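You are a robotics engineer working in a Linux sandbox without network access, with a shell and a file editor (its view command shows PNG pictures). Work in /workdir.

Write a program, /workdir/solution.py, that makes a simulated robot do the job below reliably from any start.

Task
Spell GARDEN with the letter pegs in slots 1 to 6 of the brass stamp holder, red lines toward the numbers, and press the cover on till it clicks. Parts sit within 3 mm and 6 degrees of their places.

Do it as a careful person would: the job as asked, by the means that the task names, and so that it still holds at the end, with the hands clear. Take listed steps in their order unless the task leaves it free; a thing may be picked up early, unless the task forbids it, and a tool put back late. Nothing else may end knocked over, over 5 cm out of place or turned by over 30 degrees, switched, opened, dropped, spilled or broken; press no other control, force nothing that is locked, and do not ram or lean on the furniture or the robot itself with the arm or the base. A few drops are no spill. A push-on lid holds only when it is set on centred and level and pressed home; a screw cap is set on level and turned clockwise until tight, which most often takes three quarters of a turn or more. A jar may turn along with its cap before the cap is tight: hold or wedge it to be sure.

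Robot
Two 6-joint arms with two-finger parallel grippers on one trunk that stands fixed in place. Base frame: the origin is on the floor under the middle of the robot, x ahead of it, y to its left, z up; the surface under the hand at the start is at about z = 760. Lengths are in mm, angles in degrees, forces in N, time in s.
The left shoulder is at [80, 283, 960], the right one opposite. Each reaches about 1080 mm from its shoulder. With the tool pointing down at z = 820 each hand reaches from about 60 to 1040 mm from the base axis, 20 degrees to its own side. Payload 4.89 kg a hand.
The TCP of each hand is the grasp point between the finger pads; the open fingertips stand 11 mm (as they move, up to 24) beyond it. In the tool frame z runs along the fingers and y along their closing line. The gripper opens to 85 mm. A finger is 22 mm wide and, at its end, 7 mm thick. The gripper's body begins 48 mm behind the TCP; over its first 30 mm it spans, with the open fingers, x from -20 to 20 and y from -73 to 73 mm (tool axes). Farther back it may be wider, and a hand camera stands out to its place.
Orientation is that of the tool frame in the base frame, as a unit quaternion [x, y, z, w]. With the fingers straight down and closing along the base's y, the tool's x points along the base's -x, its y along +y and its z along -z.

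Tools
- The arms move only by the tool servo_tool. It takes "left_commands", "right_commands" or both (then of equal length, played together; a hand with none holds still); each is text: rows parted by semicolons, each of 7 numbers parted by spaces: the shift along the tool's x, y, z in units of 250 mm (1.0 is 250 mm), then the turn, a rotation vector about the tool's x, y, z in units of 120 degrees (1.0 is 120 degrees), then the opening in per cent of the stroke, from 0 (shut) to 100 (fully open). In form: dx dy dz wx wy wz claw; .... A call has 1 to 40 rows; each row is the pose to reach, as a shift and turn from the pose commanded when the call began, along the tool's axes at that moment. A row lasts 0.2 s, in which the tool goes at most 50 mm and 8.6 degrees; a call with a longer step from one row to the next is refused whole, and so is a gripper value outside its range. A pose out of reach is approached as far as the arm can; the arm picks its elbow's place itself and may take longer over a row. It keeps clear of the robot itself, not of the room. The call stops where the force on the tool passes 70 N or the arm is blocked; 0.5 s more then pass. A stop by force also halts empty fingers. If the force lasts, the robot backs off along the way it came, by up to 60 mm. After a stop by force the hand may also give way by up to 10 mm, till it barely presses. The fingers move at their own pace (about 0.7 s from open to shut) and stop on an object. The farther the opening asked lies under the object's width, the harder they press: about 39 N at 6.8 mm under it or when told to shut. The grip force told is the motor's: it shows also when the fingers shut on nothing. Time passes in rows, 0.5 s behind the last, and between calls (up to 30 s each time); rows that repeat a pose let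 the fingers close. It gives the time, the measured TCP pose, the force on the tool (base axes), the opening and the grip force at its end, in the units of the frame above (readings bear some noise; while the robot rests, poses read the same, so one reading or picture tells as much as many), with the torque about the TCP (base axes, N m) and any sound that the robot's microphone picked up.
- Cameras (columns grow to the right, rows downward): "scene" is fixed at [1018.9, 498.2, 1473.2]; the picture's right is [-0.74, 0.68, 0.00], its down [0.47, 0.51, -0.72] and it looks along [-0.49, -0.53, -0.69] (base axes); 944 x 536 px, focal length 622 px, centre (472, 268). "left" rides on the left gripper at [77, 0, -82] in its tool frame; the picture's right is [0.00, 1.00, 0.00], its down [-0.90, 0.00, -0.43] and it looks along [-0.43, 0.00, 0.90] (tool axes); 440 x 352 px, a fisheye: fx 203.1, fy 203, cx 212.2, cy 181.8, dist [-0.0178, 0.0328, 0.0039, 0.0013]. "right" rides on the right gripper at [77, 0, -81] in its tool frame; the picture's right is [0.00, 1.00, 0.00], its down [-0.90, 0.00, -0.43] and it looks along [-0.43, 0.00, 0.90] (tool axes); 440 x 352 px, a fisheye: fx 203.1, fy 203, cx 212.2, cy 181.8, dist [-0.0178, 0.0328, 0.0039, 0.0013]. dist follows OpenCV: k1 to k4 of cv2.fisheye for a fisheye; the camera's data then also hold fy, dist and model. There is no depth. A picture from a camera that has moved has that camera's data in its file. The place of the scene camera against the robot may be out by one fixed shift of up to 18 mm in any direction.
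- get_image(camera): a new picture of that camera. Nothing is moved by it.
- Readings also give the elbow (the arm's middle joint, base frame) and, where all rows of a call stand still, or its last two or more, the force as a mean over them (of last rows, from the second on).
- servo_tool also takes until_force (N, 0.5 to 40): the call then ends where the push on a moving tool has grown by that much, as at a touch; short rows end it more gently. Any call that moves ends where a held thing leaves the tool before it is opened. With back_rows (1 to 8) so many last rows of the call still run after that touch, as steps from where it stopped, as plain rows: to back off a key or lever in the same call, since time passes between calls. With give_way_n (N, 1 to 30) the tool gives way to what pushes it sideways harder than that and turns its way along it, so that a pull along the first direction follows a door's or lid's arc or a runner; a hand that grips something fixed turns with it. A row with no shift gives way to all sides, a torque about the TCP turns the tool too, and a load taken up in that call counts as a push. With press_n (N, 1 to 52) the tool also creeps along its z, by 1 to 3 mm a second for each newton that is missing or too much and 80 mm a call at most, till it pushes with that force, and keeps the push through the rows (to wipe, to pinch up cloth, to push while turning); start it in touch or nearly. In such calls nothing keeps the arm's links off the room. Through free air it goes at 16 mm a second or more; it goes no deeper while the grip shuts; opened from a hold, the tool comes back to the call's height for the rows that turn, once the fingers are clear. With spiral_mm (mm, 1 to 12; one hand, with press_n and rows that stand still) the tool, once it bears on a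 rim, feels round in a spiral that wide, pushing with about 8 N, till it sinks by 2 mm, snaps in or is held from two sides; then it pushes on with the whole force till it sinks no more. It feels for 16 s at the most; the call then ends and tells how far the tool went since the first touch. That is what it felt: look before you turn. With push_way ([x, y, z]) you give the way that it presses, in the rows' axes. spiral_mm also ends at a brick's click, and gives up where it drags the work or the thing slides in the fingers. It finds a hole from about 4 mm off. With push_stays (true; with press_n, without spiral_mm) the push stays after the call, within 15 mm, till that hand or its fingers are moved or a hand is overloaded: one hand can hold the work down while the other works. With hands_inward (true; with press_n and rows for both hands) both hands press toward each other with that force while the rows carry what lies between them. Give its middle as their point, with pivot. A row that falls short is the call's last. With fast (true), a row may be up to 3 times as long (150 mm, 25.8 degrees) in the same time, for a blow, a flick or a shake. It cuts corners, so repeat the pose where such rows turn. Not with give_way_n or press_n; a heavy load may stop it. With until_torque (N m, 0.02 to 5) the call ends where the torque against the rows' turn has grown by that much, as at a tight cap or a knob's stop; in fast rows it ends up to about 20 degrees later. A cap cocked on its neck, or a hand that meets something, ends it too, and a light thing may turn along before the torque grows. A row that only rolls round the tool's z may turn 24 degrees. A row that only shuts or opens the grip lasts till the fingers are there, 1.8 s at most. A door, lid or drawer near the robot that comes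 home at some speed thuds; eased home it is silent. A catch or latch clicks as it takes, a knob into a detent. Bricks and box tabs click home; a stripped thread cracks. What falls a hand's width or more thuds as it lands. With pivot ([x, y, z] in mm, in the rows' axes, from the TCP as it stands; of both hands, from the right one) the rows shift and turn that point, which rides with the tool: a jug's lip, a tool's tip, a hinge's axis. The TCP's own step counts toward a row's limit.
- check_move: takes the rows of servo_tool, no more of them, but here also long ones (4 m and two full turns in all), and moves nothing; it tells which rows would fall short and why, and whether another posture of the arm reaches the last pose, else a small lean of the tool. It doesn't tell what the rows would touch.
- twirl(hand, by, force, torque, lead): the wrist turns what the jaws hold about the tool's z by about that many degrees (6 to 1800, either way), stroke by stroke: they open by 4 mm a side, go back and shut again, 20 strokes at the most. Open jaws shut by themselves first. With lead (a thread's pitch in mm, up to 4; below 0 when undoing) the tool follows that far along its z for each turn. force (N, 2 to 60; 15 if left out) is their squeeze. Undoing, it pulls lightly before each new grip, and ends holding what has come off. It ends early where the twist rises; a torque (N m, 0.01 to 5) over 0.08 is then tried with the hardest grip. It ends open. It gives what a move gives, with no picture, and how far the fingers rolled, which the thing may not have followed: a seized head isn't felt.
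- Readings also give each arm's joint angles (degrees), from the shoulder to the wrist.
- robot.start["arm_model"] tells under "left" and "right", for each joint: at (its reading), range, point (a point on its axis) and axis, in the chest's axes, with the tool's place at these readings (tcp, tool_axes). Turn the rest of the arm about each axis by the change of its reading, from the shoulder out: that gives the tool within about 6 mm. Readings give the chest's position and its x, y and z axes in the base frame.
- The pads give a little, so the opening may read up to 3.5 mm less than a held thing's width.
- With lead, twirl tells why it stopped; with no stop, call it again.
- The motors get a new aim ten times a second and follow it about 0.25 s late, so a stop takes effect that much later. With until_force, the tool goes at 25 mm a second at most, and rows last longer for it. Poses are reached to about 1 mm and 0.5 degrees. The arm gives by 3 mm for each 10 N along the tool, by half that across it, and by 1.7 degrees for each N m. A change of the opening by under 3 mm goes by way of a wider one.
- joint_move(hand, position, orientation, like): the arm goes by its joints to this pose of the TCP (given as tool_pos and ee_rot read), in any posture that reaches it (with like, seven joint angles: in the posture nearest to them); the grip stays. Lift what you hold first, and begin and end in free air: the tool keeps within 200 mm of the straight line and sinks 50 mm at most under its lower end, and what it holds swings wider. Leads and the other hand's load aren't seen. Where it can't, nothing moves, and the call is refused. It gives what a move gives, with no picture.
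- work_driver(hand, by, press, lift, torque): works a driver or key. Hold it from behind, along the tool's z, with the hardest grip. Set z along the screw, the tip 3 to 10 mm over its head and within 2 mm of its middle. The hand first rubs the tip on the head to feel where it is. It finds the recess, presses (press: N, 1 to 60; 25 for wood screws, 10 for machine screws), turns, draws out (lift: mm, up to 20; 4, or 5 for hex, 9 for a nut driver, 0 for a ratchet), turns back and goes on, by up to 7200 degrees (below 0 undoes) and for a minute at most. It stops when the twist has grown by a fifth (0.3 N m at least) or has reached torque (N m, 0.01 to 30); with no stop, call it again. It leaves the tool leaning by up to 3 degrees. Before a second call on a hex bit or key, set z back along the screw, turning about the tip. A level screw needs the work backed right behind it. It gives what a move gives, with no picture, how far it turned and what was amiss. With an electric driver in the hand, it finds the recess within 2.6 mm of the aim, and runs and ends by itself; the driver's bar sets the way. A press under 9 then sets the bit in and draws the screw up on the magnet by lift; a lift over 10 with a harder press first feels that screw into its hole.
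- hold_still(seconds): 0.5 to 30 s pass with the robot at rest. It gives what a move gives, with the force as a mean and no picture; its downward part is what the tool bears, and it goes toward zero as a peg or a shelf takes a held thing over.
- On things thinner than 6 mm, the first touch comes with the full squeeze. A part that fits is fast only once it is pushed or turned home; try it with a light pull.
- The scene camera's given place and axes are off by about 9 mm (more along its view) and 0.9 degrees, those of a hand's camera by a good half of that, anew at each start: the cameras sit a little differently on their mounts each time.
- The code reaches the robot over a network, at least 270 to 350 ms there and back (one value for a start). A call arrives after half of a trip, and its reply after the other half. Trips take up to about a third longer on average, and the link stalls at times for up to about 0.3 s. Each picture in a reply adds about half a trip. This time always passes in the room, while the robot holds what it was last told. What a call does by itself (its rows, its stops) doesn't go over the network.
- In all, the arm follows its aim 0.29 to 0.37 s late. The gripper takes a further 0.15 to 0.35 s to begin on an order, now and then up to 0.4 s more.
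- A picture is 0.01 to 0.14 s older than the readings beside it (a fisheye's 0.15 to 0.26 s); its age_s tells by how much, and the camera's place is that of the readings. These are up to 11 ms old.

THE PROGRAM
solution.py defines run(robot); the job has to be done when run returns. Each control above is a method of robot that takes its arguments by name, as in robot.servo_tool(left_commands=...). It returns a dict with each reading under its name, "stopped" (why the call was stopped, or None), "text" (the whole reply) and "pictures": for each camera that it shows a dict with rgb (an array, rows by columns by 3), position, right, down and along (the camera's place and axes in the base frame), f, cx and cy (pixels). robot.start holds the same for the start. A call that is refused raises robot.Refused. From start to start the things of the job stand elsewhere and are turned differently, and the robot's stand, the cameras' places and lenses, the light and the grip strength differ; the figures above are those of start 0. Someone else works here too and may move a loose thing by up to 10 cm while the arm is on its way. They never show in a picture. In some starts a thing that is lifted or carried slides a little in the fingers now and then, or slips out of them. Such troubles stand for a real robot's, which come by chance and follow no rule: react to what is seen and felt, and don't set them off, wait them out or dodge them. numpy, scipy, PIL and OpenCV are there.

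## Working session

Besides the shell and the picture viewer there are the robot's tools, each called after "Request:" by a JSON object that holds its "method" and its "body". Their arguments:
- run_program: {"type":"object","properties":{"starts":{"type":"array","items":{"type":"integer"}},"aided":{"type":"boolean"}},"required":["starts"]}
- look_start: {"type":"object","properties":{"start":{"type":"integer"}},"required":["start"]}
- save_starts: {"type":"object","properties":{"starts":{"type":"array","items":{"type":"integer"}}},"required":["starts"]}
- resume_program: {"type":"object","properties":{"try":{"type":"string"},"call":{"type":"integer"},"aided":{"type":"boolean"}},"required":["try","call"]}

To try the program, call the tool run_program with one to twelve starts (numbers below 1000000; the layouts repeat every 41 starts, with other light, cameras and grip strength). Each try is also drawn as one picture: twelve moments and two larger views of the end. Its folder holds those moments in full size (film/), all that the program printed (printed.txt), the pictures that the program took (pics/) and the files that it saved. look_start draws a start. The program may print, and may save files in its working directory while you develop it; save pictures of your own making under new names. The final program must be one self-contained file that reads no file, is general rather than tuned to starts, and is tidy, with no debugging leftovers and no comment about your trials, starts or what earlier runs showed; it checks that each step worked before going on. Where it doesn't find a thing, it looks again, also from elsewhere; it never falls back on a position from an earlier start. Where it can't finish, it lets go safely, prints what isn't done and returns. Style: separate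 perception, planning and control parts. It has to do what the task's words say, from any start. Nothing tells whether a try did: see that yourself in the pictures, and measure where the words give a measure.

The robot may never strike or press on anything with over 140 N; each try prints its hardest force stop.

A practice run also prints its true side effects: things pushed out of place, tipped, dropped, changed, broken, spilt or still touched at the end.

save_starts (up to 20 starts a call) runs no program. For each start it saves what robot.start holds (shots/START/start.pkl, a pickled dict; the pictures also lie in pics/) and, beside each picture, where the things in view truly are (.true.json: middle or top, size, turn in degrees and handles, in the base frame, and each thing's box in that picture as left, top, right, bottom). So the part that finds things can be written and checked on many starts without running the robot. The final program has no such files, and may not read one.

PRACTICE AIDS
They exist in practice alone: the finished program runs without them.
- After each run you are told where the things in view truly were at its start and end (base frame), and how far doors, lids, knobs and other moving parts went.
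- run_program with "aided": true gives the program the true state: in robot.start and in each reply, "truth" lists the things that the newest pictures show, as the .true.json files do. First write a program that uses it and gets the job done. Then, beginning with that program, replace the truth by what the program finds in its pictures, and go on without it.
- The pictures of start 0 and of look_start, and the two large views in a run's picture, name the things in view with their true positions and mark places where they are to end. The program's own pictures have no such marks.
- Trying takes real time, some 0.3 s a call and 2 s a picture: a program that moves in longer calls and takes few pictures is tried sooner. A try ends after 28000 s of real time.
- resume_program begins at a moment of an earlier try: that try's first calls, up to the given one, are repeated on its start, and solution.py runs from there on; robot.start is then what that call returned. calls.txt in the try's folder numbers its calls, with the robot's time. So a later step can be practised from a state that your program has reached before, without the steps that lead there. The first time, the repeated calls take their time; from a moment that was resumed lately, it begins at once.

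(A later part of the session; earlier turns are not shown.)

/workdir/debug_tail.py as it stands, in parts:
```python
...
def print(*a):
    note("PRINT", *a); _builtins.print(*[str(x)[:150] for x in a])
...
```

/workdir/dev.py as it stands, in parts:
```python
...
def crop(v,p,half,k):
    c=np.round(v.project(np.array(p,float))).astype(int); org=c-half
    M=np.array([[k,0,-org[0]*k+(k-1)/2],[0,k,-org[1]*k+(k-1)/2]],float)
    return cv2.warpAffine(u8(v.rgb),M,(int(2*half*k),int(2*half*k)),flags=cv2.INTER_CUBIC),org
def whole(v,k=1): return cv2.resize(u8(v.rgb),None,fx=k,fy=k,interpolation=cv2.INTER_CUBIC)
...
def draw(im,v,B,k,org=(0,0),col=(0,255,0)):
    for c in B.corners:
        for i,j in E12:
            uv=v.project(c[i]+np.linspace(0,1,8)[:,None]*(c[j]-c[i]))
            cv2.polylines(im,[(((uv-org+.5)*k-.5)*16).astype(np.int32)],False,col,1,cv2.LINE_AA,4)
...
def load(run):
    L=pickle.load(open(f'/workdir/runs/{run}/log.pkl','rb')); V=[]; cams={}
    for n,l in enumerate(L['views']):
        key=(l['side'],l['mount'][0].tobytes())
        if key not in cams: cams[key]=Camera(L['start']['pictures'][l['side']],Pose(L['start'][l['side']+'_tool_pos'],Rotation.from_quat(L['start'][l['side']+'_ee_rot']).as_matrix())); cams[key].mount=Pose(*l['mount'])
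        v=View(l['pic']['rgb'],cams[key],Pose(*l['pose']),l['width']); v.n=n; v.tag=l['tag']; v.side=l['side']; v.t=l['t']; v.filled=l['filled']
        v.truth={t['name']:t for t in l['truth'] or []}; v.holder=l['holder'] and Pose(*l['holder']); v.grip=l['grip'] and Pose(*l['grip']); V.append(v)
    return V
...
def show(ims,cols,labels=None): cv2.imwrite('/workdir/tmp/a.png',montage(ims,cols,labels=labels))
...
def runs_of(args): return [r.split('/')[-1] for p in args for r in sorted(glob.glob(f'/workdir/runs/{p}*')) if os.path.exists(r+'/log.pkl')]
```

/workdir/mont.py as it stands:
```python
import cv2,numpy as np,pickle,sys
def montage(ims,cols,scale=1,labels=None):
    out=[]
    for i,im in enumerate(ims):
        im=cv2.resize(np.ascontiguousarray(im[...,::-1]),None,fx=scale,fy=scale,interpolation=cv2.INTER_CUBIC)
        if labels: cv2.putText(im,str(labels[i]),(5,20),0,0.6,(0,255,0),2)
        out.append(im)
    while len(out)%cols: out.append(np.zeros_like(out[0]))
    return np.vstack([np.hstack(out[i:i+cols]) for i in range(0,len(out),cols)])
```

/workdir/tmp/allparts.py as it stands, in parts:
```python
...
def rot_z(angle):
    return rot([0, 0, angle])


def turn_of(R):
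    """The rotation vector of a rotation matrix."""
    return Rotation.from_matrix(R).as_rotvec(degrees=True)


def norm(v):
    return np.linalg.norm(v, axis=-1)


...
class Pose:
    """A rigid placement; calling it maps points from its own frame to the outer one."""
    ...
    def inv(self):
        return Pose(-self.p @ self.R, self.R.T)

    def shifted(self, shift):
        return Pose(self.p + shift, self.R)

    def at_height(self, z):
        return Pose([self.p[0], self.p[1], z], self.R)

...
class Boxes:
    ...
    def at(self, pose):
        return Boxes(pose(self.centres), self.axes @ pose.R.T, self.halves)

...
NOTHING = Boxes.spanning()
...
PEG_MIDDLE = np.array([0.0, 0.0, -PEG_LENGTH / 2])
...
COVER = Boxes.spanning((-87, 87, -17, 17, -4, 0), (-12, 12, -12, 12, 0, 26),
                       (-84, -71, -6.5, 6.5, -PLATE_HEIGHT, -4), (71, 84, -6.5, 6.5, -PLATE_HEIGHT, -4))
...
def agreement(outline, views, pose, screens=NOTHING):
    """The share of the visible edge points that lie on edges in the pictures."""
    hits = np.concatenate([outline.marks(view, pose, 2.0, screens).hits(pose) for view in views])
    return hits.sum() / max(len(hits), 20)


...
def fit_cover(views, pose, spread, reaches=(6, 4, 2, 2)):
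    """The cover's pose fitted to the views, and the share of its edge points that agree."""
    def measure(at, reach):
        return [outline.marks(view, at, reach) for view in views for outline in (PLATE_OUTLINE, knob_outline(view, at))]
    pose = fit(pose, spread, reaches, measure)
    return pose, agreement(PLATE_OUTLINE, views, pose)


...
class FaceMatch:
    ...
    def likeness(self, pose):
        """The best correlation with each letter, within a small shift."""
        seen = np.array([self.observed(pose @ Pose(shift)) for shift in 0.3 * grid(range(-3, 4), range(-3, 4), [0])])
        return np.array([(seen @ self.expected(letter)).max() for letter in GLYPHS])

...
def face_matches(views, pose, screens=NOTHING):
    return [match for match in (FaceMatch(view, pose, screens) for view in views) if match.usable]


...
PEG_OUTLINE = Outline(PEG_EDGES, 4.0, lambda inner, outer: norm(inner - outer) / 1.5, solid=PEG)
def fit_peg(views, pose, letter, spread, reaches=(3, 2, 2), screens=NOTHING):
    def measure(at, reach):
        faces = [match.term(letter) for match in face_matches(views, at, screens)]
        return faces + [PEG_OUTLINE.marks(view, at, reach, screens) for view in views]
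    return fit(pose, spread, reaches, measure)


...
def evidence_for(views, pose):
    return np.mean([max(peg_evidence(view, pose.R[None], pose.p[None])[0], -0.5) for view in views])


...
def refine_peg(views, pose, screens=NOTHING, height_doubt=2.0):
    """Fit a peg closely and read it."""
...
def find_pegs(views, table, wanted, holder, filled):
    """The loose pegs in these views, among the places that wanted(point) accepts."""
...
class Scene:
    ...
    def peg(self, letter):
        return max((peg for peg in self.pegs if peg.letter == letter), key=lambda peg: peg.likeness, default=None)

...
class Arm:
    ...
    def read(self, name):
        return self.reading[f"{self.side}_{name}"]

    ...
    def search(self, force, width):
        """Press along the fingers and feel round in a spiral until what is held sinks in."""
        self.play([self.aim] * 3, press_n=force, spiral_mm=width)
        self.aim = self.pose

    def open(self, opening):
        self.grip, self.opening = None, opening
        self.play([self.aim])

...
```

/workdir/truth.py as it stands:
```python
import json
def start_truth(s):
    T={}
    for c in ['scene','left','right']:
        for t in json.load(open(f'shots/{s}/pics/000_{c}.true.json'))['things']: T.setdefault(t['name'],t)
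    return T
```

View /workdir/tmp/a.png

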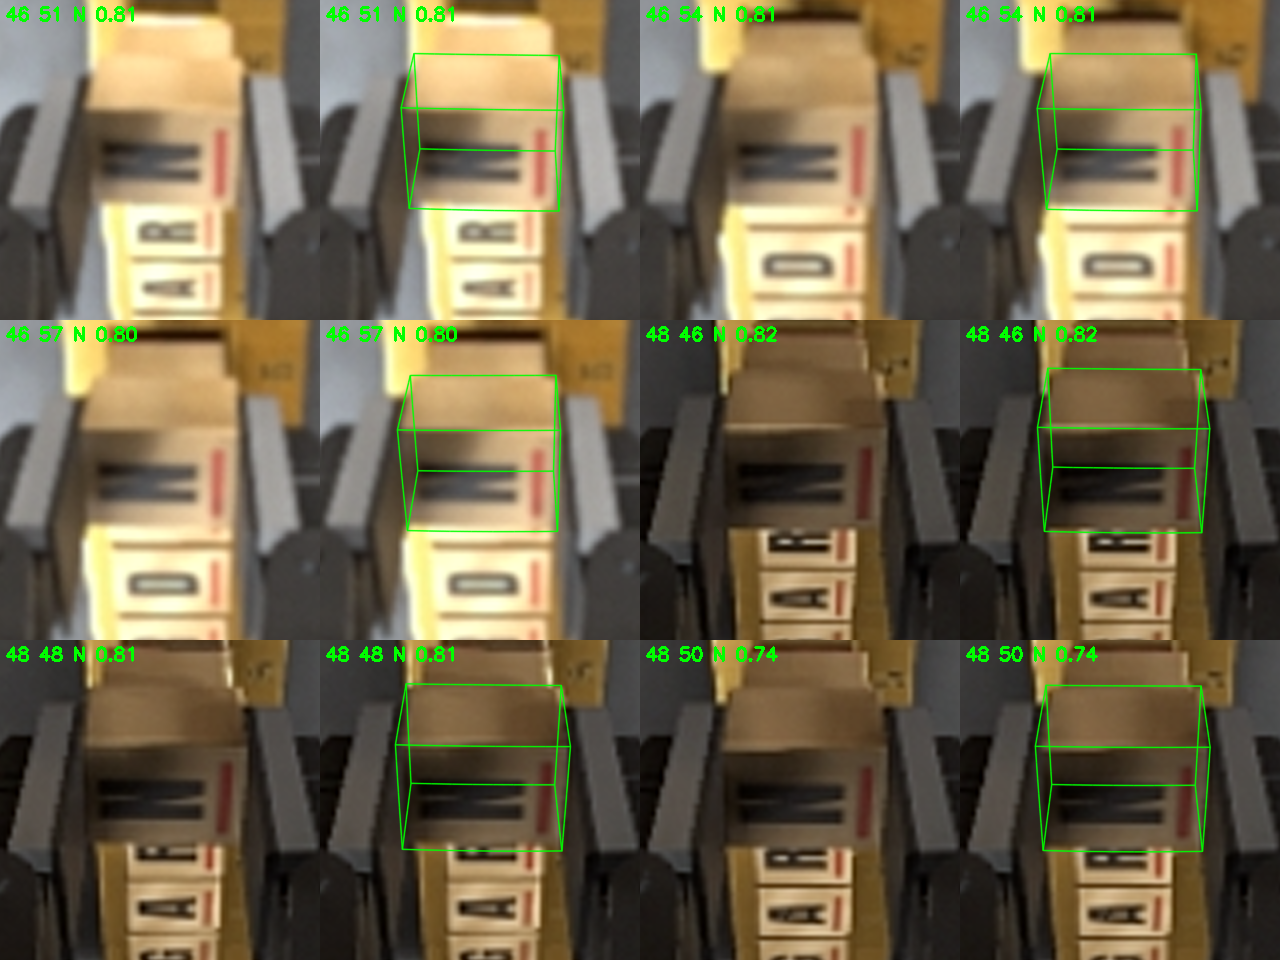

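```bash
cd /workdir && for s in 44 59 62 64; do echo "== $s"; grep -B6 -E "not where it was|not as it was" runs/019_start$s/notes.txt | grep -v "Pickup" | cut -c1-190 | head -16; done; cat > t40.py <<'E'
from dev import *
import re
ims=[];lab=[]
for run in runs_of(sys.argv[1:]):
    V=load(run); N=open(f'runs/{run}/notes.txt').read().split('\n'); k=0
    for i,l in enumerate(N):
        if 'not where it was' in l or 'not as it was' in l:
            j=max(j for j in range(i) if re.search(r'view\d+ ',N[j])); v=V[int(re.search(r'view(\d+)',N[j]).group(1))]
            j=max(j for j in range(i) if '> pick_peg' in N[j]); p=np.array(re.search(r'mid \[(.*?)\]',N[j]).group(1).split(),float)
            k+=1
            if k<3: ims.append(crop(v,p,60,3)[0]); lab.append('%s %d'%(run[-2:],v.n))
show(ims,3,lab)
E
python t40.py 019
```

```text
== 44
 318.9   < candidate Peg(R mid [ 597.76 -218.06  777.72] yaw 135.9 z[ 1.   -0.08 -0.02] like 0.96 ev 1.30) cpu 0.7
 318.9   > pick_peg [Peg(R mid [ 597.76 -218.06  777.72] yaw 135.9 z[ 1.   -0.08 -0.02] like 0.96 ev 1.30)
 328.3    view47 right set_letter/fetch/pick_peg [ 676.1 -224.8  844.9]
 328.3    < confirm_peg None cpu 0.1
 328.3  PRINT set_letter: the peg is not where it was
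--
 365.2   < candidate Peg(R mid [ 597.81 -218.21  777.76] yaw 40.3 z[ 1.   -0.07  0.01] like 0.96 ev 1.02) cpu 0.9
 365.2   > pick_peg [Peg(R mid [ 597.81 -218.21  777.76] yaw 40.3 z[ 1.   -0.07  0.01] like 0.96 ev 1.02)
 374.7    view54 right set_letter/fetch/pick_peg [ 672.5 -224.1  844.6]
 374.7    < confirm_peg None cpu 0.0
 374.7  PRINT set_letter: the peg is not where it was
--
 411.3   < candidate Peg(R mid [ 598.01 -218.32  778.33] yaw 96.7 z[ 1.   -0.08 -0.  ] like 0.96 ev 1.03) cpu 1.0
 411.3   > pick_peg [Peg(R mid [ 598.01 -218.32  778.33] yaw 96.7 z[ 1.   -0.08 -0.  ] like 0.96 ev 1.03)
 420.9    view61 right set_letter/fetch/pick_peg [ 674.9 -226.4  844.1]
 420.9    < confirm_peg None cpu 0.0
== 59
 154.5   < candidate Peg(G mid [599.74 260.36 777.77] yaw -1.5 z[-0. -0.  1.] like 0.00 ev 0.00) cpu 0.0
 154.5   > pick_peg [Peg(G mid [599.74 260.36 777.77] yaw -1.5 z[-0. -0.  1.] like 0.00 ev 0.00)
 168.2        TRUE letter g peg [545.0, 274.0, 778.0] yaw 0.0 tilt 0 [760.0, 797.0]
 168.2    view26 right set_letter/fetch/pick_peg [598.7 259.3 843.6]
 168.2    < confirm_peg None cpu 0.2
 168.2  PRINT set_letter: the peg is not where it was
== 62
 434.0   > candidate [R]
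 434.0   < candidate Peg(R mid [ 600.72 -339.52  781.04] yaw 147.8 z[-0. -0.  1.] like 0.00 ev 0.00) cpu 0.0
 434.0   > pick_peg [Peg(R mid [ 600.72 -339.52  781.04] yaw 147.8 z[-0. -0.  1.] like 0.00 ev 0.00)
 441.8    view52 right set_letter/fetch/pick_peg [ 598.8 -338.6  841.5]
 441.8    < confirm_peg Peg(R mid [ 599.35 -340.77  779.18] yaw -30.5 z[0. 0. 1.] like 0.99 ev 2.20) cpu 0.2
 441.8  PRINT set_letter: the peg is not as it was read
== 64
 154.3   < candidate Peg(A mid [546.28 136.33 787.5 ] yaw -119.5 z[0. 0. 1.] like 0.98 ev 1.30) cpu 0.0
 154.3   > pick_peg [Peg(A mid [546.28 136.33 787.5 ] yaw -119.5 z[0. 0. 1.] like 0.98 ev 1.30)
 159.2        TRUE letter a peg [624.0, 153.0, 786.0] yaw -122.0 tilt 0 [768.0, 805.0]
 159.2    view29 left set_letter/fetch/pick_peg [543.5 134.8 843. ]
 159.2    < confirm_peg None cpu 0.2
 159.2  PRINT set_letter: the peg is not where it was
--
 562.3   > candidate [N]
 562.3   < candidate Peg(N mid [ 599.46 -221.61  787.84] yaw 152.9 z[ 0. -0.  1.] like 0.00 ev 0.00) cpu 0.0
 562.3   > pick_peg [Peg(N mid [ 599.46 -221.61  787.84] yaw 152.9 z[ 0. -0.  1.] like 0.00 ev 0.00)
 569.9    view72 right set_letter/fetch/pick_peg [ 597.8 -222.8  845.4]
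 569.9    < confirm_peg None cpu 0.2
 569.9  PRINT set_letter: the peg is not where it was
```

View /workdir/tmp/a.png

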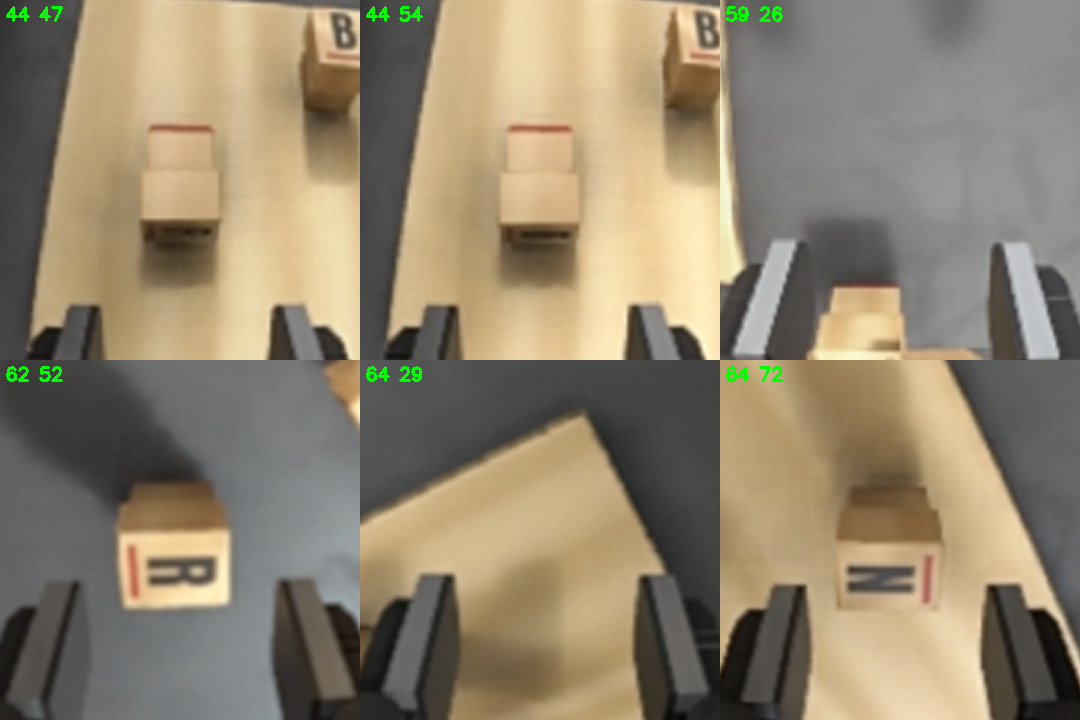

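```bash
cd /workdir && cat > t41.py <<'E'
from dev import *
import re
def parse(l):
    m=re.search(r'Peg\((\w+) mid \[(.*?)\] yaw (\S+) z\[(.*?)\]',l); return m.group(1),np.array(m.group(2).split(),float),float(m.group(3)),np.array(m.group(4).split(),float)
v=load('019_start64')[72]; pose=Pose([599.46,-221.61,787.84+18.5],rot_z(152.9))
print(v.truth['letter n peg'])
for level in (760.5,768.5):
    p=refine_peg([v],pose.at_height(level+37),NOTHING,0.0); print(p.letter,p.likeness,p.evidence,p.middle,p.pose.yaw,face_matches([v],p.pose)[0].likeness(p.pose))
print(re.findall(r'.*letter n peg.*',open('runs/019_start64/notes.txt').read())[-12:])
# evidence of all lying-peg confirmations
for run in runs_of(['017','019']):
    N=open(f'runs/{run}/notes.txt').read().split('\n')
    print(run,[l.split(' ev ')[1][:4] for l in N if 'confirm_peg Peg' in l and abs(parse(l)[3][2])<0.9],sum('confirm_peg None' in l for l in N))
V=load('019_start44')
for n in (47,54):
    v=V[n]; W=[w for w in V[n-3:n]]; P=find_pegs(W,760.5,lambda p:norm(p[:2]-[598,-218])<60,v.holder,v.filled); peg=P[0]
    pose=fit_peg([v],peg.pose,peg.letter,[1,1,1,2,2,2])
    print(n,peg.middle,pose(PEG_MIDDLE),evidence_for([v],peg.pose),evidence_for([v],pose),agreement(PEG_OUTLINE,[v],pose),v.truth['letter r peg'])
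    for dx,dy in ((40,0),(0,40),(0,-40),(-40,0),(12,0),(0,12)):
        q=fit_peg([v],peg.pose.shifted([dx,dy,0]),peg.letter,[1,1,1,2,2,2]); print('   off',dx,dy,'%.2f %.2f'%(evidence_for([v],q),agreement(PEG_OUTLINE,[v],q)))
E
python t41.py
```

```text
{'name': 'letter n peg', 'centre': [598.0, -225.0, 786.0], 'size': [21.0, 26.0, 37.0], 'yaw': 152.0, 'tilt': 0, 'foot_top_z': [768.0, 805.0]}
None 0.13212354138741117 -0.5 [ 600.25 -222.07  779.  ] 154.55586511118105 [-0.04 -0.09 -0.07 -0.06  0.13 -0.09 -0.09 -0.14 -0.06]
None 0.7228260659227849 0.002316184862968501 [ 600.29 -221.89  787.  ] 152.86553568890477 [0.66 0.66 0.72 0.7  0.54 0.72 0.56 0.46 0.72]
[' 553.4        TRUE letter n peg [601.0, -219.0, 838.0] yaw 153.0 tilt 3 [819.0, 858.0]', ' 558.3        TRUE letter n peg [598.0, -224.0, 787.0] yaw 153.0 tilt 3 [768.0, 806.0]', ' 559.9        TRUE letter n peg [598.0, -225.0, 786.0] yaw 152.0 tilt 0 [768.0, 805.0]', ' 594.0         TRUE letter n peg [669.0, -114.0, 850.0] yaw -86.0 tilt 0 [831.0, 868.0]', ' 596.5         TRUE letter n peg [684.0, -94.0, 838.0] yaw -62.0 tilt 0 [819.0, 856.0]', ' 600.1         TRUE letter n peg [685.0, -93.0, 802.0] yaw -62.0 tilt 0 [783.0, 820.0]', ' 604.8         TRUE letter n peg [684.0, -93.0, 780.0] yaw -62.0 tilt 1 [761.0, 798.0]', ' 606.1        TRUE letter n peg [684.0, -93.0, 779.0] yaw -62.0 tilt 0 [761.0, 798.0]']
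017_start43 ['1.91', '1.54', '1.83'] 0
017_start45 ['1.61'] 0
017_start46 ['1.24'] 0
017_start47 ['1.48', '1.83'] 0
017_start49 ['1.56', '2.04', '1.96', '2.05'] 0
017_start51 ['2.01', '1.67', '1.75'] 0
017_start53 ['0.68'] 0
017_start55 ['1.02', '1.58'] 1
019_start42 [] 0
019_start44 ['1.57', '1.74', '0.41'] 5
019_start46 ['1.55'] 0
019_start48 [] 0
019_start56 ['1.41', '1.70', '1.81', '1.84', '1.53'] 0
019_start57 ['2.03', '1.39', '1.88', '1.84', '1.61'] 0
019_start58 ['1.04', '1.93'] 0
019_start59 ['1.39'] 1
019_start60 ['1.12', '1.24'] 0
019_start61 ['1.61', '1.30', '1.33'] 0
019_start62 ['1.82', '1.46', '0.63', '1.06'] 0
019_start64 ['1.55', '1.62', '1.96', '1.66'] 2
47 [ 597.69 -218.07  777.24] [ 597.5  -218.3   777.41] 0.15822233268029723 0.21717831978024 0.6153846153846154 {'name': 'letter r peg', 'centre': [598.0, -218.0, 778.0], 'size': [21.0, 26.0, 37.0], 'yaw': -6.0, 'tilt': 90, 'foot_top_z': [768.0, 789.0]}
   off 40 0 -0.06 0.35
   off 0 40 -0.50 0.10
   off 0 -40 -0.50 0.20
   off -40 0 -0.31 0.13
   off 12 0 -0.50 0.54
   off 0 12 -0.50 0.22
54 [ 597.88 -218.15  777.82] [ 597.84 -218.6   777.77] 0.2478748894282082 0.26236752679690384 0.6730769230769231 {'name': 'letter r peg', 'centre': [598.0, -218.0, 778.0], 'size': [21.0, 26.0, 37.0], 'yaw': -6.0, 'tilt': 90, 'foot_top_z': [768.0, 789.0]}
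   off 40 0 0.07 0.46
   off 0 40 -0.50 0.10
   off 0 -40 -0.50 0.22
   off -40 0 -0.44 0.23
   off 12 0 -0.50 0.40
   off 0 12 -0.50 0.24
```

```bash
cd /workdir && grep -A42 "> press_on" runs/019_start42/notes.txt | head -44 | cut -c1-215; echo; grep -B12 -A3 "closed on nothing" runs/019_start56/notes.txt | cut -c1-200
```

```text
 355.1   > press_on [right <[ 0.  0. 24.] yaw 0.0 z[0. 0. 1.]>]
 355.1    > fit_in [right <[ 0.  0. 24.] yaw 0.0 z[0. 0. 1.]> 15.00]
 359.5         TRUE clear cover [628.0, 3.0, 864.0] yaw 177.0 tilt 0 [839.0, 890.0]
 359.5     view54 right press_on/fit_in/sight_cover [627.9   3.6 891.4]
 359.5     < track_holder <[626.1    4.94 779.72] yaw 173.4 z[0. 0. 1.]> cpu 0.0
 363.3         TRUE clear cover [626.0, 3.0, 824.0] yaw 177.0 tilt 1 [798.0, 850.0]
 363.3       . right 11 {'until_force': 4} [626.8   3.8 850.3] err [ 0.    3.05 -0.86] F [-0.5, 0.3, -1.7] M [0.02, -0.02, -0.03] w 23.6 37.7 []
 363.3     view55 right press_on/fit_in/sight_cover [626.8   3.8 850.3]
 363.3     < track_holder <[626.18   5.09 779.72] yaw 173.2 z[0. 0. 1.]> cpu 0.0
 366.7         TRUE clear cover [628.0, -2.0, 820.0] yaw 176.0 tilt 0 [795.0, 845.0]
 366.7       . right 14 {'until_force': 8} [628.1  -1.7 846.5] err [-0.52  1.24 19.03] F [-0.3, 0.2, 0.1] M [0.01, -0.02, 0.02] w 24.2 37.4 ['stopped in row 10 (right hand): the force on the tool changed by as much 
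 373.9         TRUE clear cover [626.0, -1.0, 805.0] yaw 178.0 tilt 1 [780.0, 830.0]
 373.9       . right 3 {'press_n': 10, 'spiral_mm': 4} [626.    0.5 830.7] err [ -2.62   3.44 -15.8 ] F [-0.7, -0.1, 0.4] M [-0.04, -0.01, -0.02] w 24.2 38.0 ['the right tool went since the first touch: [-1.7, 1.8, 
 375.8        TRUE clear cover [626.0, -1.0, 805.0] yaw 178.0 tilt 0 [780.0, 830.0]
 375.8      . right 7 {'until_force': 12} [626.2   0.1 830.6] err [-2.42  3.04  8.13] F [-3.5, -0.7, 1.7] M [-0.03, 0.01, 0.03] w 23.8 37.3 ['stopped in row 6 (right hand): the force on the tool changed by as much a
 378.6      . right 9 {'until_force': 25} [626.4   0.7 830.6] err [-2.22  3.64 12.46] F [-3.5, 1.1, 0.9] M [0.04, -0.05, 0.03] w 23.8 37.4 ['stopped in row 9 (right hand): the force on the tool changed by as much as
 382.3      . right 12 {'until_force': 40} [626.4   0.1 830.2] err [-2.22  3.04 17.06] F [-3.9, 2.0, 2.5] M [-0.02, 0.0, 0.04] w 23.8 37.1 ['stopped in row 12 (right hand): the force on the tool changed by as much a
 386.1        TRUE stamp holder [628.0, 6.0, 777.0] yaw 172.0 tilt 0 [760.0, 795.0]
 386.1        TRUE letter g peg [682.0, -4.0, 779.0] yaw 172.0 tilt 0 [761.0, 798.0]
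 386.1        TRUE letter a peg [660.0, -1.0, 779.0] yaw 172.0 tilt 0 [761.0, 798.0]
 386.1        TRUE letter r peg [639.0, 2.0, 779.0] yaw 172.0 tilt 0 [761.0, 798.0]
 386.1        TRUE letter d peg [617.0, 5.0, 779.0] yaw 172.0 tilt 0 [761.0, 798.0]
 386.1        TRUE letter e peg [595.0, 8.0, 779.0] yaw 172.0 tilt 0 [761.0, 798.0]
 386.1        TRUE letter n peg [574.0, 11.0, 779.0] yaw 172.0 tilt 0 [761.0, 798.0]
 386.1        TRUE clear cover [630.0, -5.0, 826.0] yaw 177.0 tilt 0 [801.0, 852.0]
 386.1      . right 14 {'until_force': 5} [629.7  -4.  851.2] err [ 1.08 -1.06  0.73] F [-0.2, -0.7, -0.8] M [0.03, 0.02, -0.02] w 23.8 38.0 []
 386.1  PRINT set_cover: the cover does not click
 386.1  > put_down [right]
 389.4       TRUE clear cover [664.0, -89.0, 847.0] yaw 178.0 tilt 1 [820.0, 874.0]
 394.9       TRUE clear cover [662.0, -90.0, 786.0] yaw 178.0 tilt 1 [760.0, 812.0]
 394.9     . right 23 {'until_force': 3} [662.3 -88.9 811.2] err [ 0.84 -1.    4.91] F [-0.3, 0.4, 0.2] M [0.03, 0.0, 0.0] w 23.8 37.8 ['stopped in row 23 (right hand): the force on the tool changed by as much as wa
 396.4       TRUE clear cover [661.0, -90.0, 785.0] yaw 178.0 tilt 0 [760.0, 810.0]
 396.4     . right 1 {} [660.9 -88.6 811.3] err [-0.56 -0.7   0.1 ] F [-0.2, -0.3, -0.5] M [0.0, 0.02, -0.01] w 34.0 0.1 []
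 398.2  > search_around [[626.18   5.09 779.72]]
 407.1   view56 left search_around/overviews/look [619.  -57.  929.2]
 409.9   view57 left search_around/overviews/look [737.8   7.4 925.2]
 412.4   view58 left search_around/overviews/look [618.4  65.1 931.4]
 412.4    < letters_seated {0: np.float64(0.9816396305342365), 1: np.float64(0.9713654557020855), 2: np.float64(0.9737405291432298), 3: np.float64(0.8836382309625279), 4: np.float64(0.9297103045393408), 5: np.float6
 412.4    < letters_seated {0: np.float64(0.4205271025049667), 1: np.float64(0.3765991197333141), 2: np.float64(0.40577742865016136), 3: np.float64(0.4753723825466893), 4: np.float64(0.36927661735001815), 5: np.floa
 412.4   < find_holder <[629.19   3.88 779.72] yaw 172.0 z[0. 0. 1.]> cpu 0.3
 412.4   < find_pegs [] cpu 4.7
 412.4  > set_cover []
 412.4   > examine_cover []
--

 470.1     < find_pegs [Peg(N mid [600.99  79.23 769.6 ] yaw 91.2 z[-0.25  0.97  0.04] like 0.94 ev 1.59)] cpu 0.5
 470.1   < candidate Peg(N mid [600.99  79.23 769.6 ] yaw 91.2 z[-0.25  0.97  0.04] like 0.94 ev 1.59) cpu 0.7
 470.1   < regrip [Pickup(left w26 open 38 cost 2.9 <[-20.79   0.     3.  ] yaw -0.0 z[ 0.87 -0.   -0.5 ]>) _] cpu 0.4
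 470.1   > pick_peg [Peg(N mid [600.99  79.23 769.6 ] yaw 91.2 z[-0.25  0.97  0.04] like 0.94 ev 1.59)
            Pickup(left w26 open 38 cost 2.9 <[-20.79   0.     3.  ] yaw -0.0 z[ 0.87 -0.   -0.5 ]>)]
 475.4    view63 left set_letter/fetch/pick_peg [589.1 126.  847.2]
 475.4    < confirm_peg Peg(N mid [600.83  79.14 769.64] yaw 100.8 z[-0.25  0.97  0.05] like 0.94 ev 1.84) cpu 0.0
 475.4    > take [left <[595.72  98.99 791.43] yaw 104.2 z[ 0.12 -0.44 -0.89]>]
 480.6         TRUE letter n peg [552.0, 145.0, 770.0] yaw 107.0 tilt 90 [760.0, 781.0]
 480.6       . left 18 {'until_force': 4} [596.5  99.8 790.2] err [ 0.78  0.81 -1.23] F [0.2, -0.6, 0.0] M [-0.02, -0.03, -0.01] w 38.6 0.0 []
 482.4       . left 1 {} [596.4  99.7 790.4] err [ 0.29  0.3  -0.41] F [-0.3, 1.0, 0.1] M [-0.01, 0.01, -0.01] w 14.4 0.1 []
 484.1       . left 1 {} [596.4  99.7 790.4] err [ 0.29  0.3  -0.41] F [-0.5, 0.2, 0.9] M [-0.04, -0.03, -0.04] w 38.3 0.0 []
 486.5  PRINT set_letter: the fingers closed on nothing
 486.5  > search_around [[595.72  98.99 791.43]]
 491.3   view64 left search_around/overviews/look [590.5  37.3 927. ]
 493.8   view65 left search_around/overviews/look [707.5 100.  925.1]
```

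```bash
cd /workdir && for s in 56 57 60; do echo == $s; grep -B9 -A2 "spiral_mm" runs/019_start$s/notes.txt | grep -v "find_held" | cut -c1-200; done
```

```text
== 56
 177.1     < track_holder <[625.79   5.12 779.8 ] yaw -164.8 z[0. 0. 1.]> cpu 0.0
 180.6         TRUE letter a peg [658.0, 14.0, 802.0] yaw -165.0 tilt 0 [783.0, 821.0]
 180.6       . left 10 {'until_force': 4} [656.9  13.9 834.3] err [ 1.21  0.68 -0.35] F [0.9, -0.7, 0.0] M [-0.03, -0.04, 0.02] w 26.2 32.6 []
 180.6     view31 left insert/fit_in/sight_peg [656.9  13.9 834.3]
 180.6     < track_holder <[625.73   4.92 779.8 ] yaw -164.7 z[0. 0. 1.]> cpu 0.0
 184.0         TRUE letter a peg [657.0, 13.0, 793.0] yaw -165.0 tilt 0 [775.0, 812.0]
 184.0       . left 13 {'until_force': 8} [656.4  12.8 825.7] err [ 0.79 -0.23 18.1 ] F [0.2, 3.1, -0.9] M [0.11, -0.03, -0.02] w 26.2 33.3 ['stopped in row 10 (left hand): the force on the tool chang
 191.8         TRUE letter a peg [656.0, 13.0, 780.0] yaw -165.0 tilt 1 [761.0, 798.0]
 191.8       . left 3 {'press_n': 10, 'spiral_mm': 4} [655.3  13.6 812. ] err [ -0.31   0.57 -13.7 ] F [-1.0, 0.2, 0.9] M [0.0, 0.03, 0.0] w 26.2 32.8 ['the left tool went since the first touch: [-1.4
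 193.4        TRUE letter a peg [656.0, 14.0, 779.0] yaw -165.0 tilt 0 [761.0, 798.0]
 193.4      . left 1 {} [655.3  13.5 812. ] err [ 0.  -0.1  0. ] F [-0.2, 0.7, -0.4] M [-0.03, 0.03, 0.01] w 34.0 0.1 []
--
 645.6     view83 right press_on/fit_in/sight_cover [625.3   4.2 890.4]
 645.6     < track_holder <[624.6   4.8 779.8] yaw -165.2 z[0. 0. 1.]> cpu 0.0
 649.1         TRUE clear cover [624.0, 5.0, 823.0] yaw 15.0 tilt 0 [797.0, 848.0]
 649.1       . right 10 {'until_force': 4} [623.7   5.4 853.5] err [-1.37  1.11 -0.77] F [-0.6, 0.2, -0.5] M [0.01, -0.03, 0.05] w 24.0 32.8 []
 649.1     view84 right press_on/fit_in/sight_cover [623.7   5.4 853.5]
 649.1     < track_holder <[624.27   4.5  779.8 ] yaw -165.2 z[0. 0. 1.]> cpu 0.0
 652.6         TRUE clear cover [625.0, 0.0, 820.0] yaw 15.0 tilt 0 [795.0, 845.0]
 652.6       . right 14 {'until_force': 8} [625.3  -0.  850.5] err [-0.13 -0.29 18.97] F [0.5, 1.1, 1.2] M [0.05, 0.07, -0.01] w 24.0 33.3 ['stopped in row 10 (right hand): the force on the tool chang
 659.6         TRUE clear cover [625.0, 5.0, 805.0] yaw 15.0 tilt 0 [780.0, 830.0]
 659.6       . right 3 {'press_n': 10, 'spiral_mm': 4} [624.8   4.7 835.3] err [ -0.63   4.41 -15.2 ] F [-0.5, 0.8, 1.5] M [-0.08, -0.09, -0.02] w 24.0 32.9 ['the right tool went since the first touch
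 661.6      . right 7 {'until_force': 12} [624.8   4.6 835.3] err [-0.63  4.31  8.77] F [-0.4, 1.7, 0.0] M [-0.03, 0.01, -0.01] w 24.0 33.2 ['stopped in row 6 (right hand): the force on the tool chang
 663.4      . right 1 {} [624.9   4.6 835.4] err [ 0.1  -0.08  0.14] F [0.4, -0.8, -0.1] M [-0.03, -0.02, 0.01] w 40.6 0.0 []
== 57
 704.8     view94 right press_on/fit_in/sight_cover [579.4 -17.7 889.5]
 704.8     < track_holder <[580.48 -17.52 779.82] yaw 168.1 z[0. 0. 1.]> cpu 0.0
 708.3         TRUE clear cover [581.0, -17.0, 825.0] yaw -12.0 tilt 1 [799.0, 850.0]
 708.3       . right 10 {'until_force': 4} [581.  -17.  854.4] err [-0.04  0.78  0.51] F [0.1, -0.6, -0.9] M [0.0, 0.01, 0.01] w 23.9 32.1 []
 708.3     view95 right press_on/fit_in/sight_cover [581.  -17.  854.4]
 708.3     < track_holder <[580.37 -17.23 779.82] yaw 168.0 z[0. 0. 1.]> cpu 0.0
 711.5         TRUE clear cover [581.0, -18.0, 819.0] yaw -12.0 tilt 1 [793.0, 845.0]
 711.5       . right 12 {'until_force': 8} [581.  -18.1 848.7] err [-0.29 -0.63 17.82] F [-2.5, -0.1, -0.2] M [-0.04, 0.14, -0.08] w 23.9 31.6 ['stopped in row 9 (right hand): the force on the tool ch
 714.8         TRUE clear cover [580.0, -17.0, 805.0] yaw -12.0 tilt 0 [780.0, 830.0]
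 714.8       . right 3 {'press_n': 10, 'spiral_mm': 4} [580.4 -17.1 834.8] err [ -0.89   0.37 -13.9 ] F [-1.4, -0.6, 1.1] M [-0.02, 0.01, -0.01] w 23.9 31.8 ['the right tool went since the first touch
 716.7      . right 6 {'until_force': 12} [580.4 -17.1 834.8] err [-0.89  0.37  8.92] F [-0.1, 0.2, 0.0] M [-0.01, 0.0, 0.04] w 23.9 32.2 ['stopped in row 5 (right hand): the force on the tool changed
 718.2      . right 1 {} [580.5 -17.1 834.8] err [0.1 0.  0. ] F [-0.3, -0.4, -0.2] M [0.02, 0.0, 0.02] w 40.3 0.1 []
== 60
 332.1     < track_holder <[651.8  -55.43 779.51] yaw -21.5 z[0. 0. 1.]> cpu 0.0
 335.7         TRUE letter r peg [641.0, -52.0, 802.0] yaw -22.0 tilt 1 [783.0, 821.0]
 335.7       . right 10 {'until_force': 4} [642.4 -52.  833.4] err [-1.19 -0.19  0.14] F [-0.8, 0.9, -0.5] M [0.01, -0.04, 0.01] w 26.0 28.2 []
 335.7     view48 right insert/fit_in/sight_peg [642.4 -52.  833.4]
 335.7     < track_holder <[651.53 -55.3  779.51] yaw -21.4 z[0. 0. 1.]> cpu 0.0
 339.0         TRUE letter r peg [642.0, -51.0, 794.0] yaw -22.0 tilt 0 [775.0, 812.0]
 339.0       . right 13 {'until_force': 8} [642.7 -51.3 824.7] err [-0.64  0.28 18.47] F [-1.1, -1.7, -0.7] M [-0.03, 0.07, -0.01] w 26.0 28.5 ['stopped in row 9 (right hand): the force on the tool ch
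 342.5         TRUE letter r peg [641.0, -51.0, 779.0] yaw -21.0 tilt 0 [761.0, 798.0]
 342.5       . right 3 {'press_n': 10, 'spiral_mm': 4} [642.6 -51.4 810.5] err [ -0.74   0.18 -14.2 ] F [-0.4, 0.7, 1.4] M [0.0, -0.01, 0.0] w 26.0 28.8 ['the right tool went since the first touch: [-
 344.1      . right 1 {} [642.6 -51.4 810.6] err [0.  0.  0.1] F [0.7, 0.4, 0.0] M [0.01, -0.05, 0.04] w 33.9 0.1 []
 346.0    > check_seated [right 2]
--
 399.3     < track_holder <[651.82 -55.45 779.51] yaw -21.2 z[0. 0. 1.]> cpu 0.0
 402.7         TRUE letter e peg [683.0, -67.0, 793.0] yaw -21.0 tilt 0 [775.0, 812.0]
 402.7       . right 13 {'until_force': 8} [684.8 -67.9 823. ] err [-0.17 -0.09 18.42] F [-0.9, 1.1, -0.4] M [0.03, 0.1, 0.0] w 25.8 28.6 ['stopped in row 10 (right hand): the force on the tool change
 422.3         TRUE stamp holder [650.0, -61.0, 777.0] yaw -22.0 tilt 0 [760.0, 795.0]
 422.3         TRUE letter g peg [601.0, -37.0, 779.0] yaw -22.0 tilt 0 [761.0, 798.0]
 422.3         TRUE letter a peg [621.0, -45.0, 779.0] yaw -22.0 tilt 0 [761.0, 798.0]
 422.3         TRUE letter r peg [641.0, -54.0, 779.0] yaw -22.0 tilt 0 [761.0, 798.0]
 422.3         TRUE letter d peg [662.0, -62.0, 779.0] yaw -22.0 tilt 0 [761.0, 798.0]
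 422.3         TRUE letter e peg [682.0, -71.0, 779.0] yaw -21.0 tilt 1 [761.0, 798.0]
 422.3       . right 3 {'press_n': 10, 'spiral_mm': 4} [683.6 -71.8 809.2] err [ -1.37  -3.99 -13.8 ] F [0.7, 9.8, 8.8] M [0.22, -0.02, -0.14] w 25.8 29.4 ['the right tool went since the first touch: 
 424.7        TRUE letter e peg [682.0, -71.0, 779.0] yaw -21.0 tilt 0 [761.0, 798.0]
 424.7      . right 1 {} [683.7 -71.7 809.3] err [0.1 0.1 0.1] F [-0.4, 0.9, 0.3] M [-0.02, 0.03, -0.01] w 33.8 0.1 []
```

```bash
cd /workdir && cat > t38.py <<'E'
from dev import *
ims=[];lab=[]
want=[a.split(':') for a in sys.argv[1:]]
for run,n in want:
    v=load(runs_of([run])[0])[int(n)]
    exp=v.tool@v.grip.inv(); pose,share=fit_cover([v],exp,[1,1.5,1,0,1.5,4]); t=v.truth.get('clear cover')
    d=exp.inv()@pose; print(run,v.n,'share %.2f'%share,d.p,turn_of(d.R),pose.p,'%.1f'%pose.yaw,t and (t['centre'],t['yaw']))
    k=3; im=whole(v,k); im2=im.copy(); draw(im2,v,COVER[:1].at(pose),k)
    ims+=[im[140*k:260*k,50*k:370*k],im2[140*k:260*k,50*k:370*k]]; lab+=[run+' '+n]*2
show(ims,2,lab)
E
python t38.py 019_start42:54 019_start42:55 019_start56:84 017_start45:55
```

```text
019_start42 54 share 0.70 [ 0.82 -5.25  3.18] [-0.    0.7  -0.15] [627.6    7.71 862.95] 173.2 ([628.0, 3.0, 864.0], 177.0)
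019_start42 55 share 0.54 [ 1.69 -3.59  0.62] [0.   1.16 0.39] [624.84  11.7  822.47] 173.6 ([626.0, 3.0, 824.0], 177.0)
019_start56 84 share 0.68 [-0.15 -3.75 -0.27] [ 0.   -0.3  -0.42] [622.31   9.57 821.76] -165.4 ([624.0, 5.0, 823.0], 15.0)
017_start45 55 share 0.70 [ 0.35 -3.41 -0.11] [0.   0.34 0.1 ] [626.04 -44.73 824.39] 147.7 ([625.0, -47.0, 825.0], -32.0)
```

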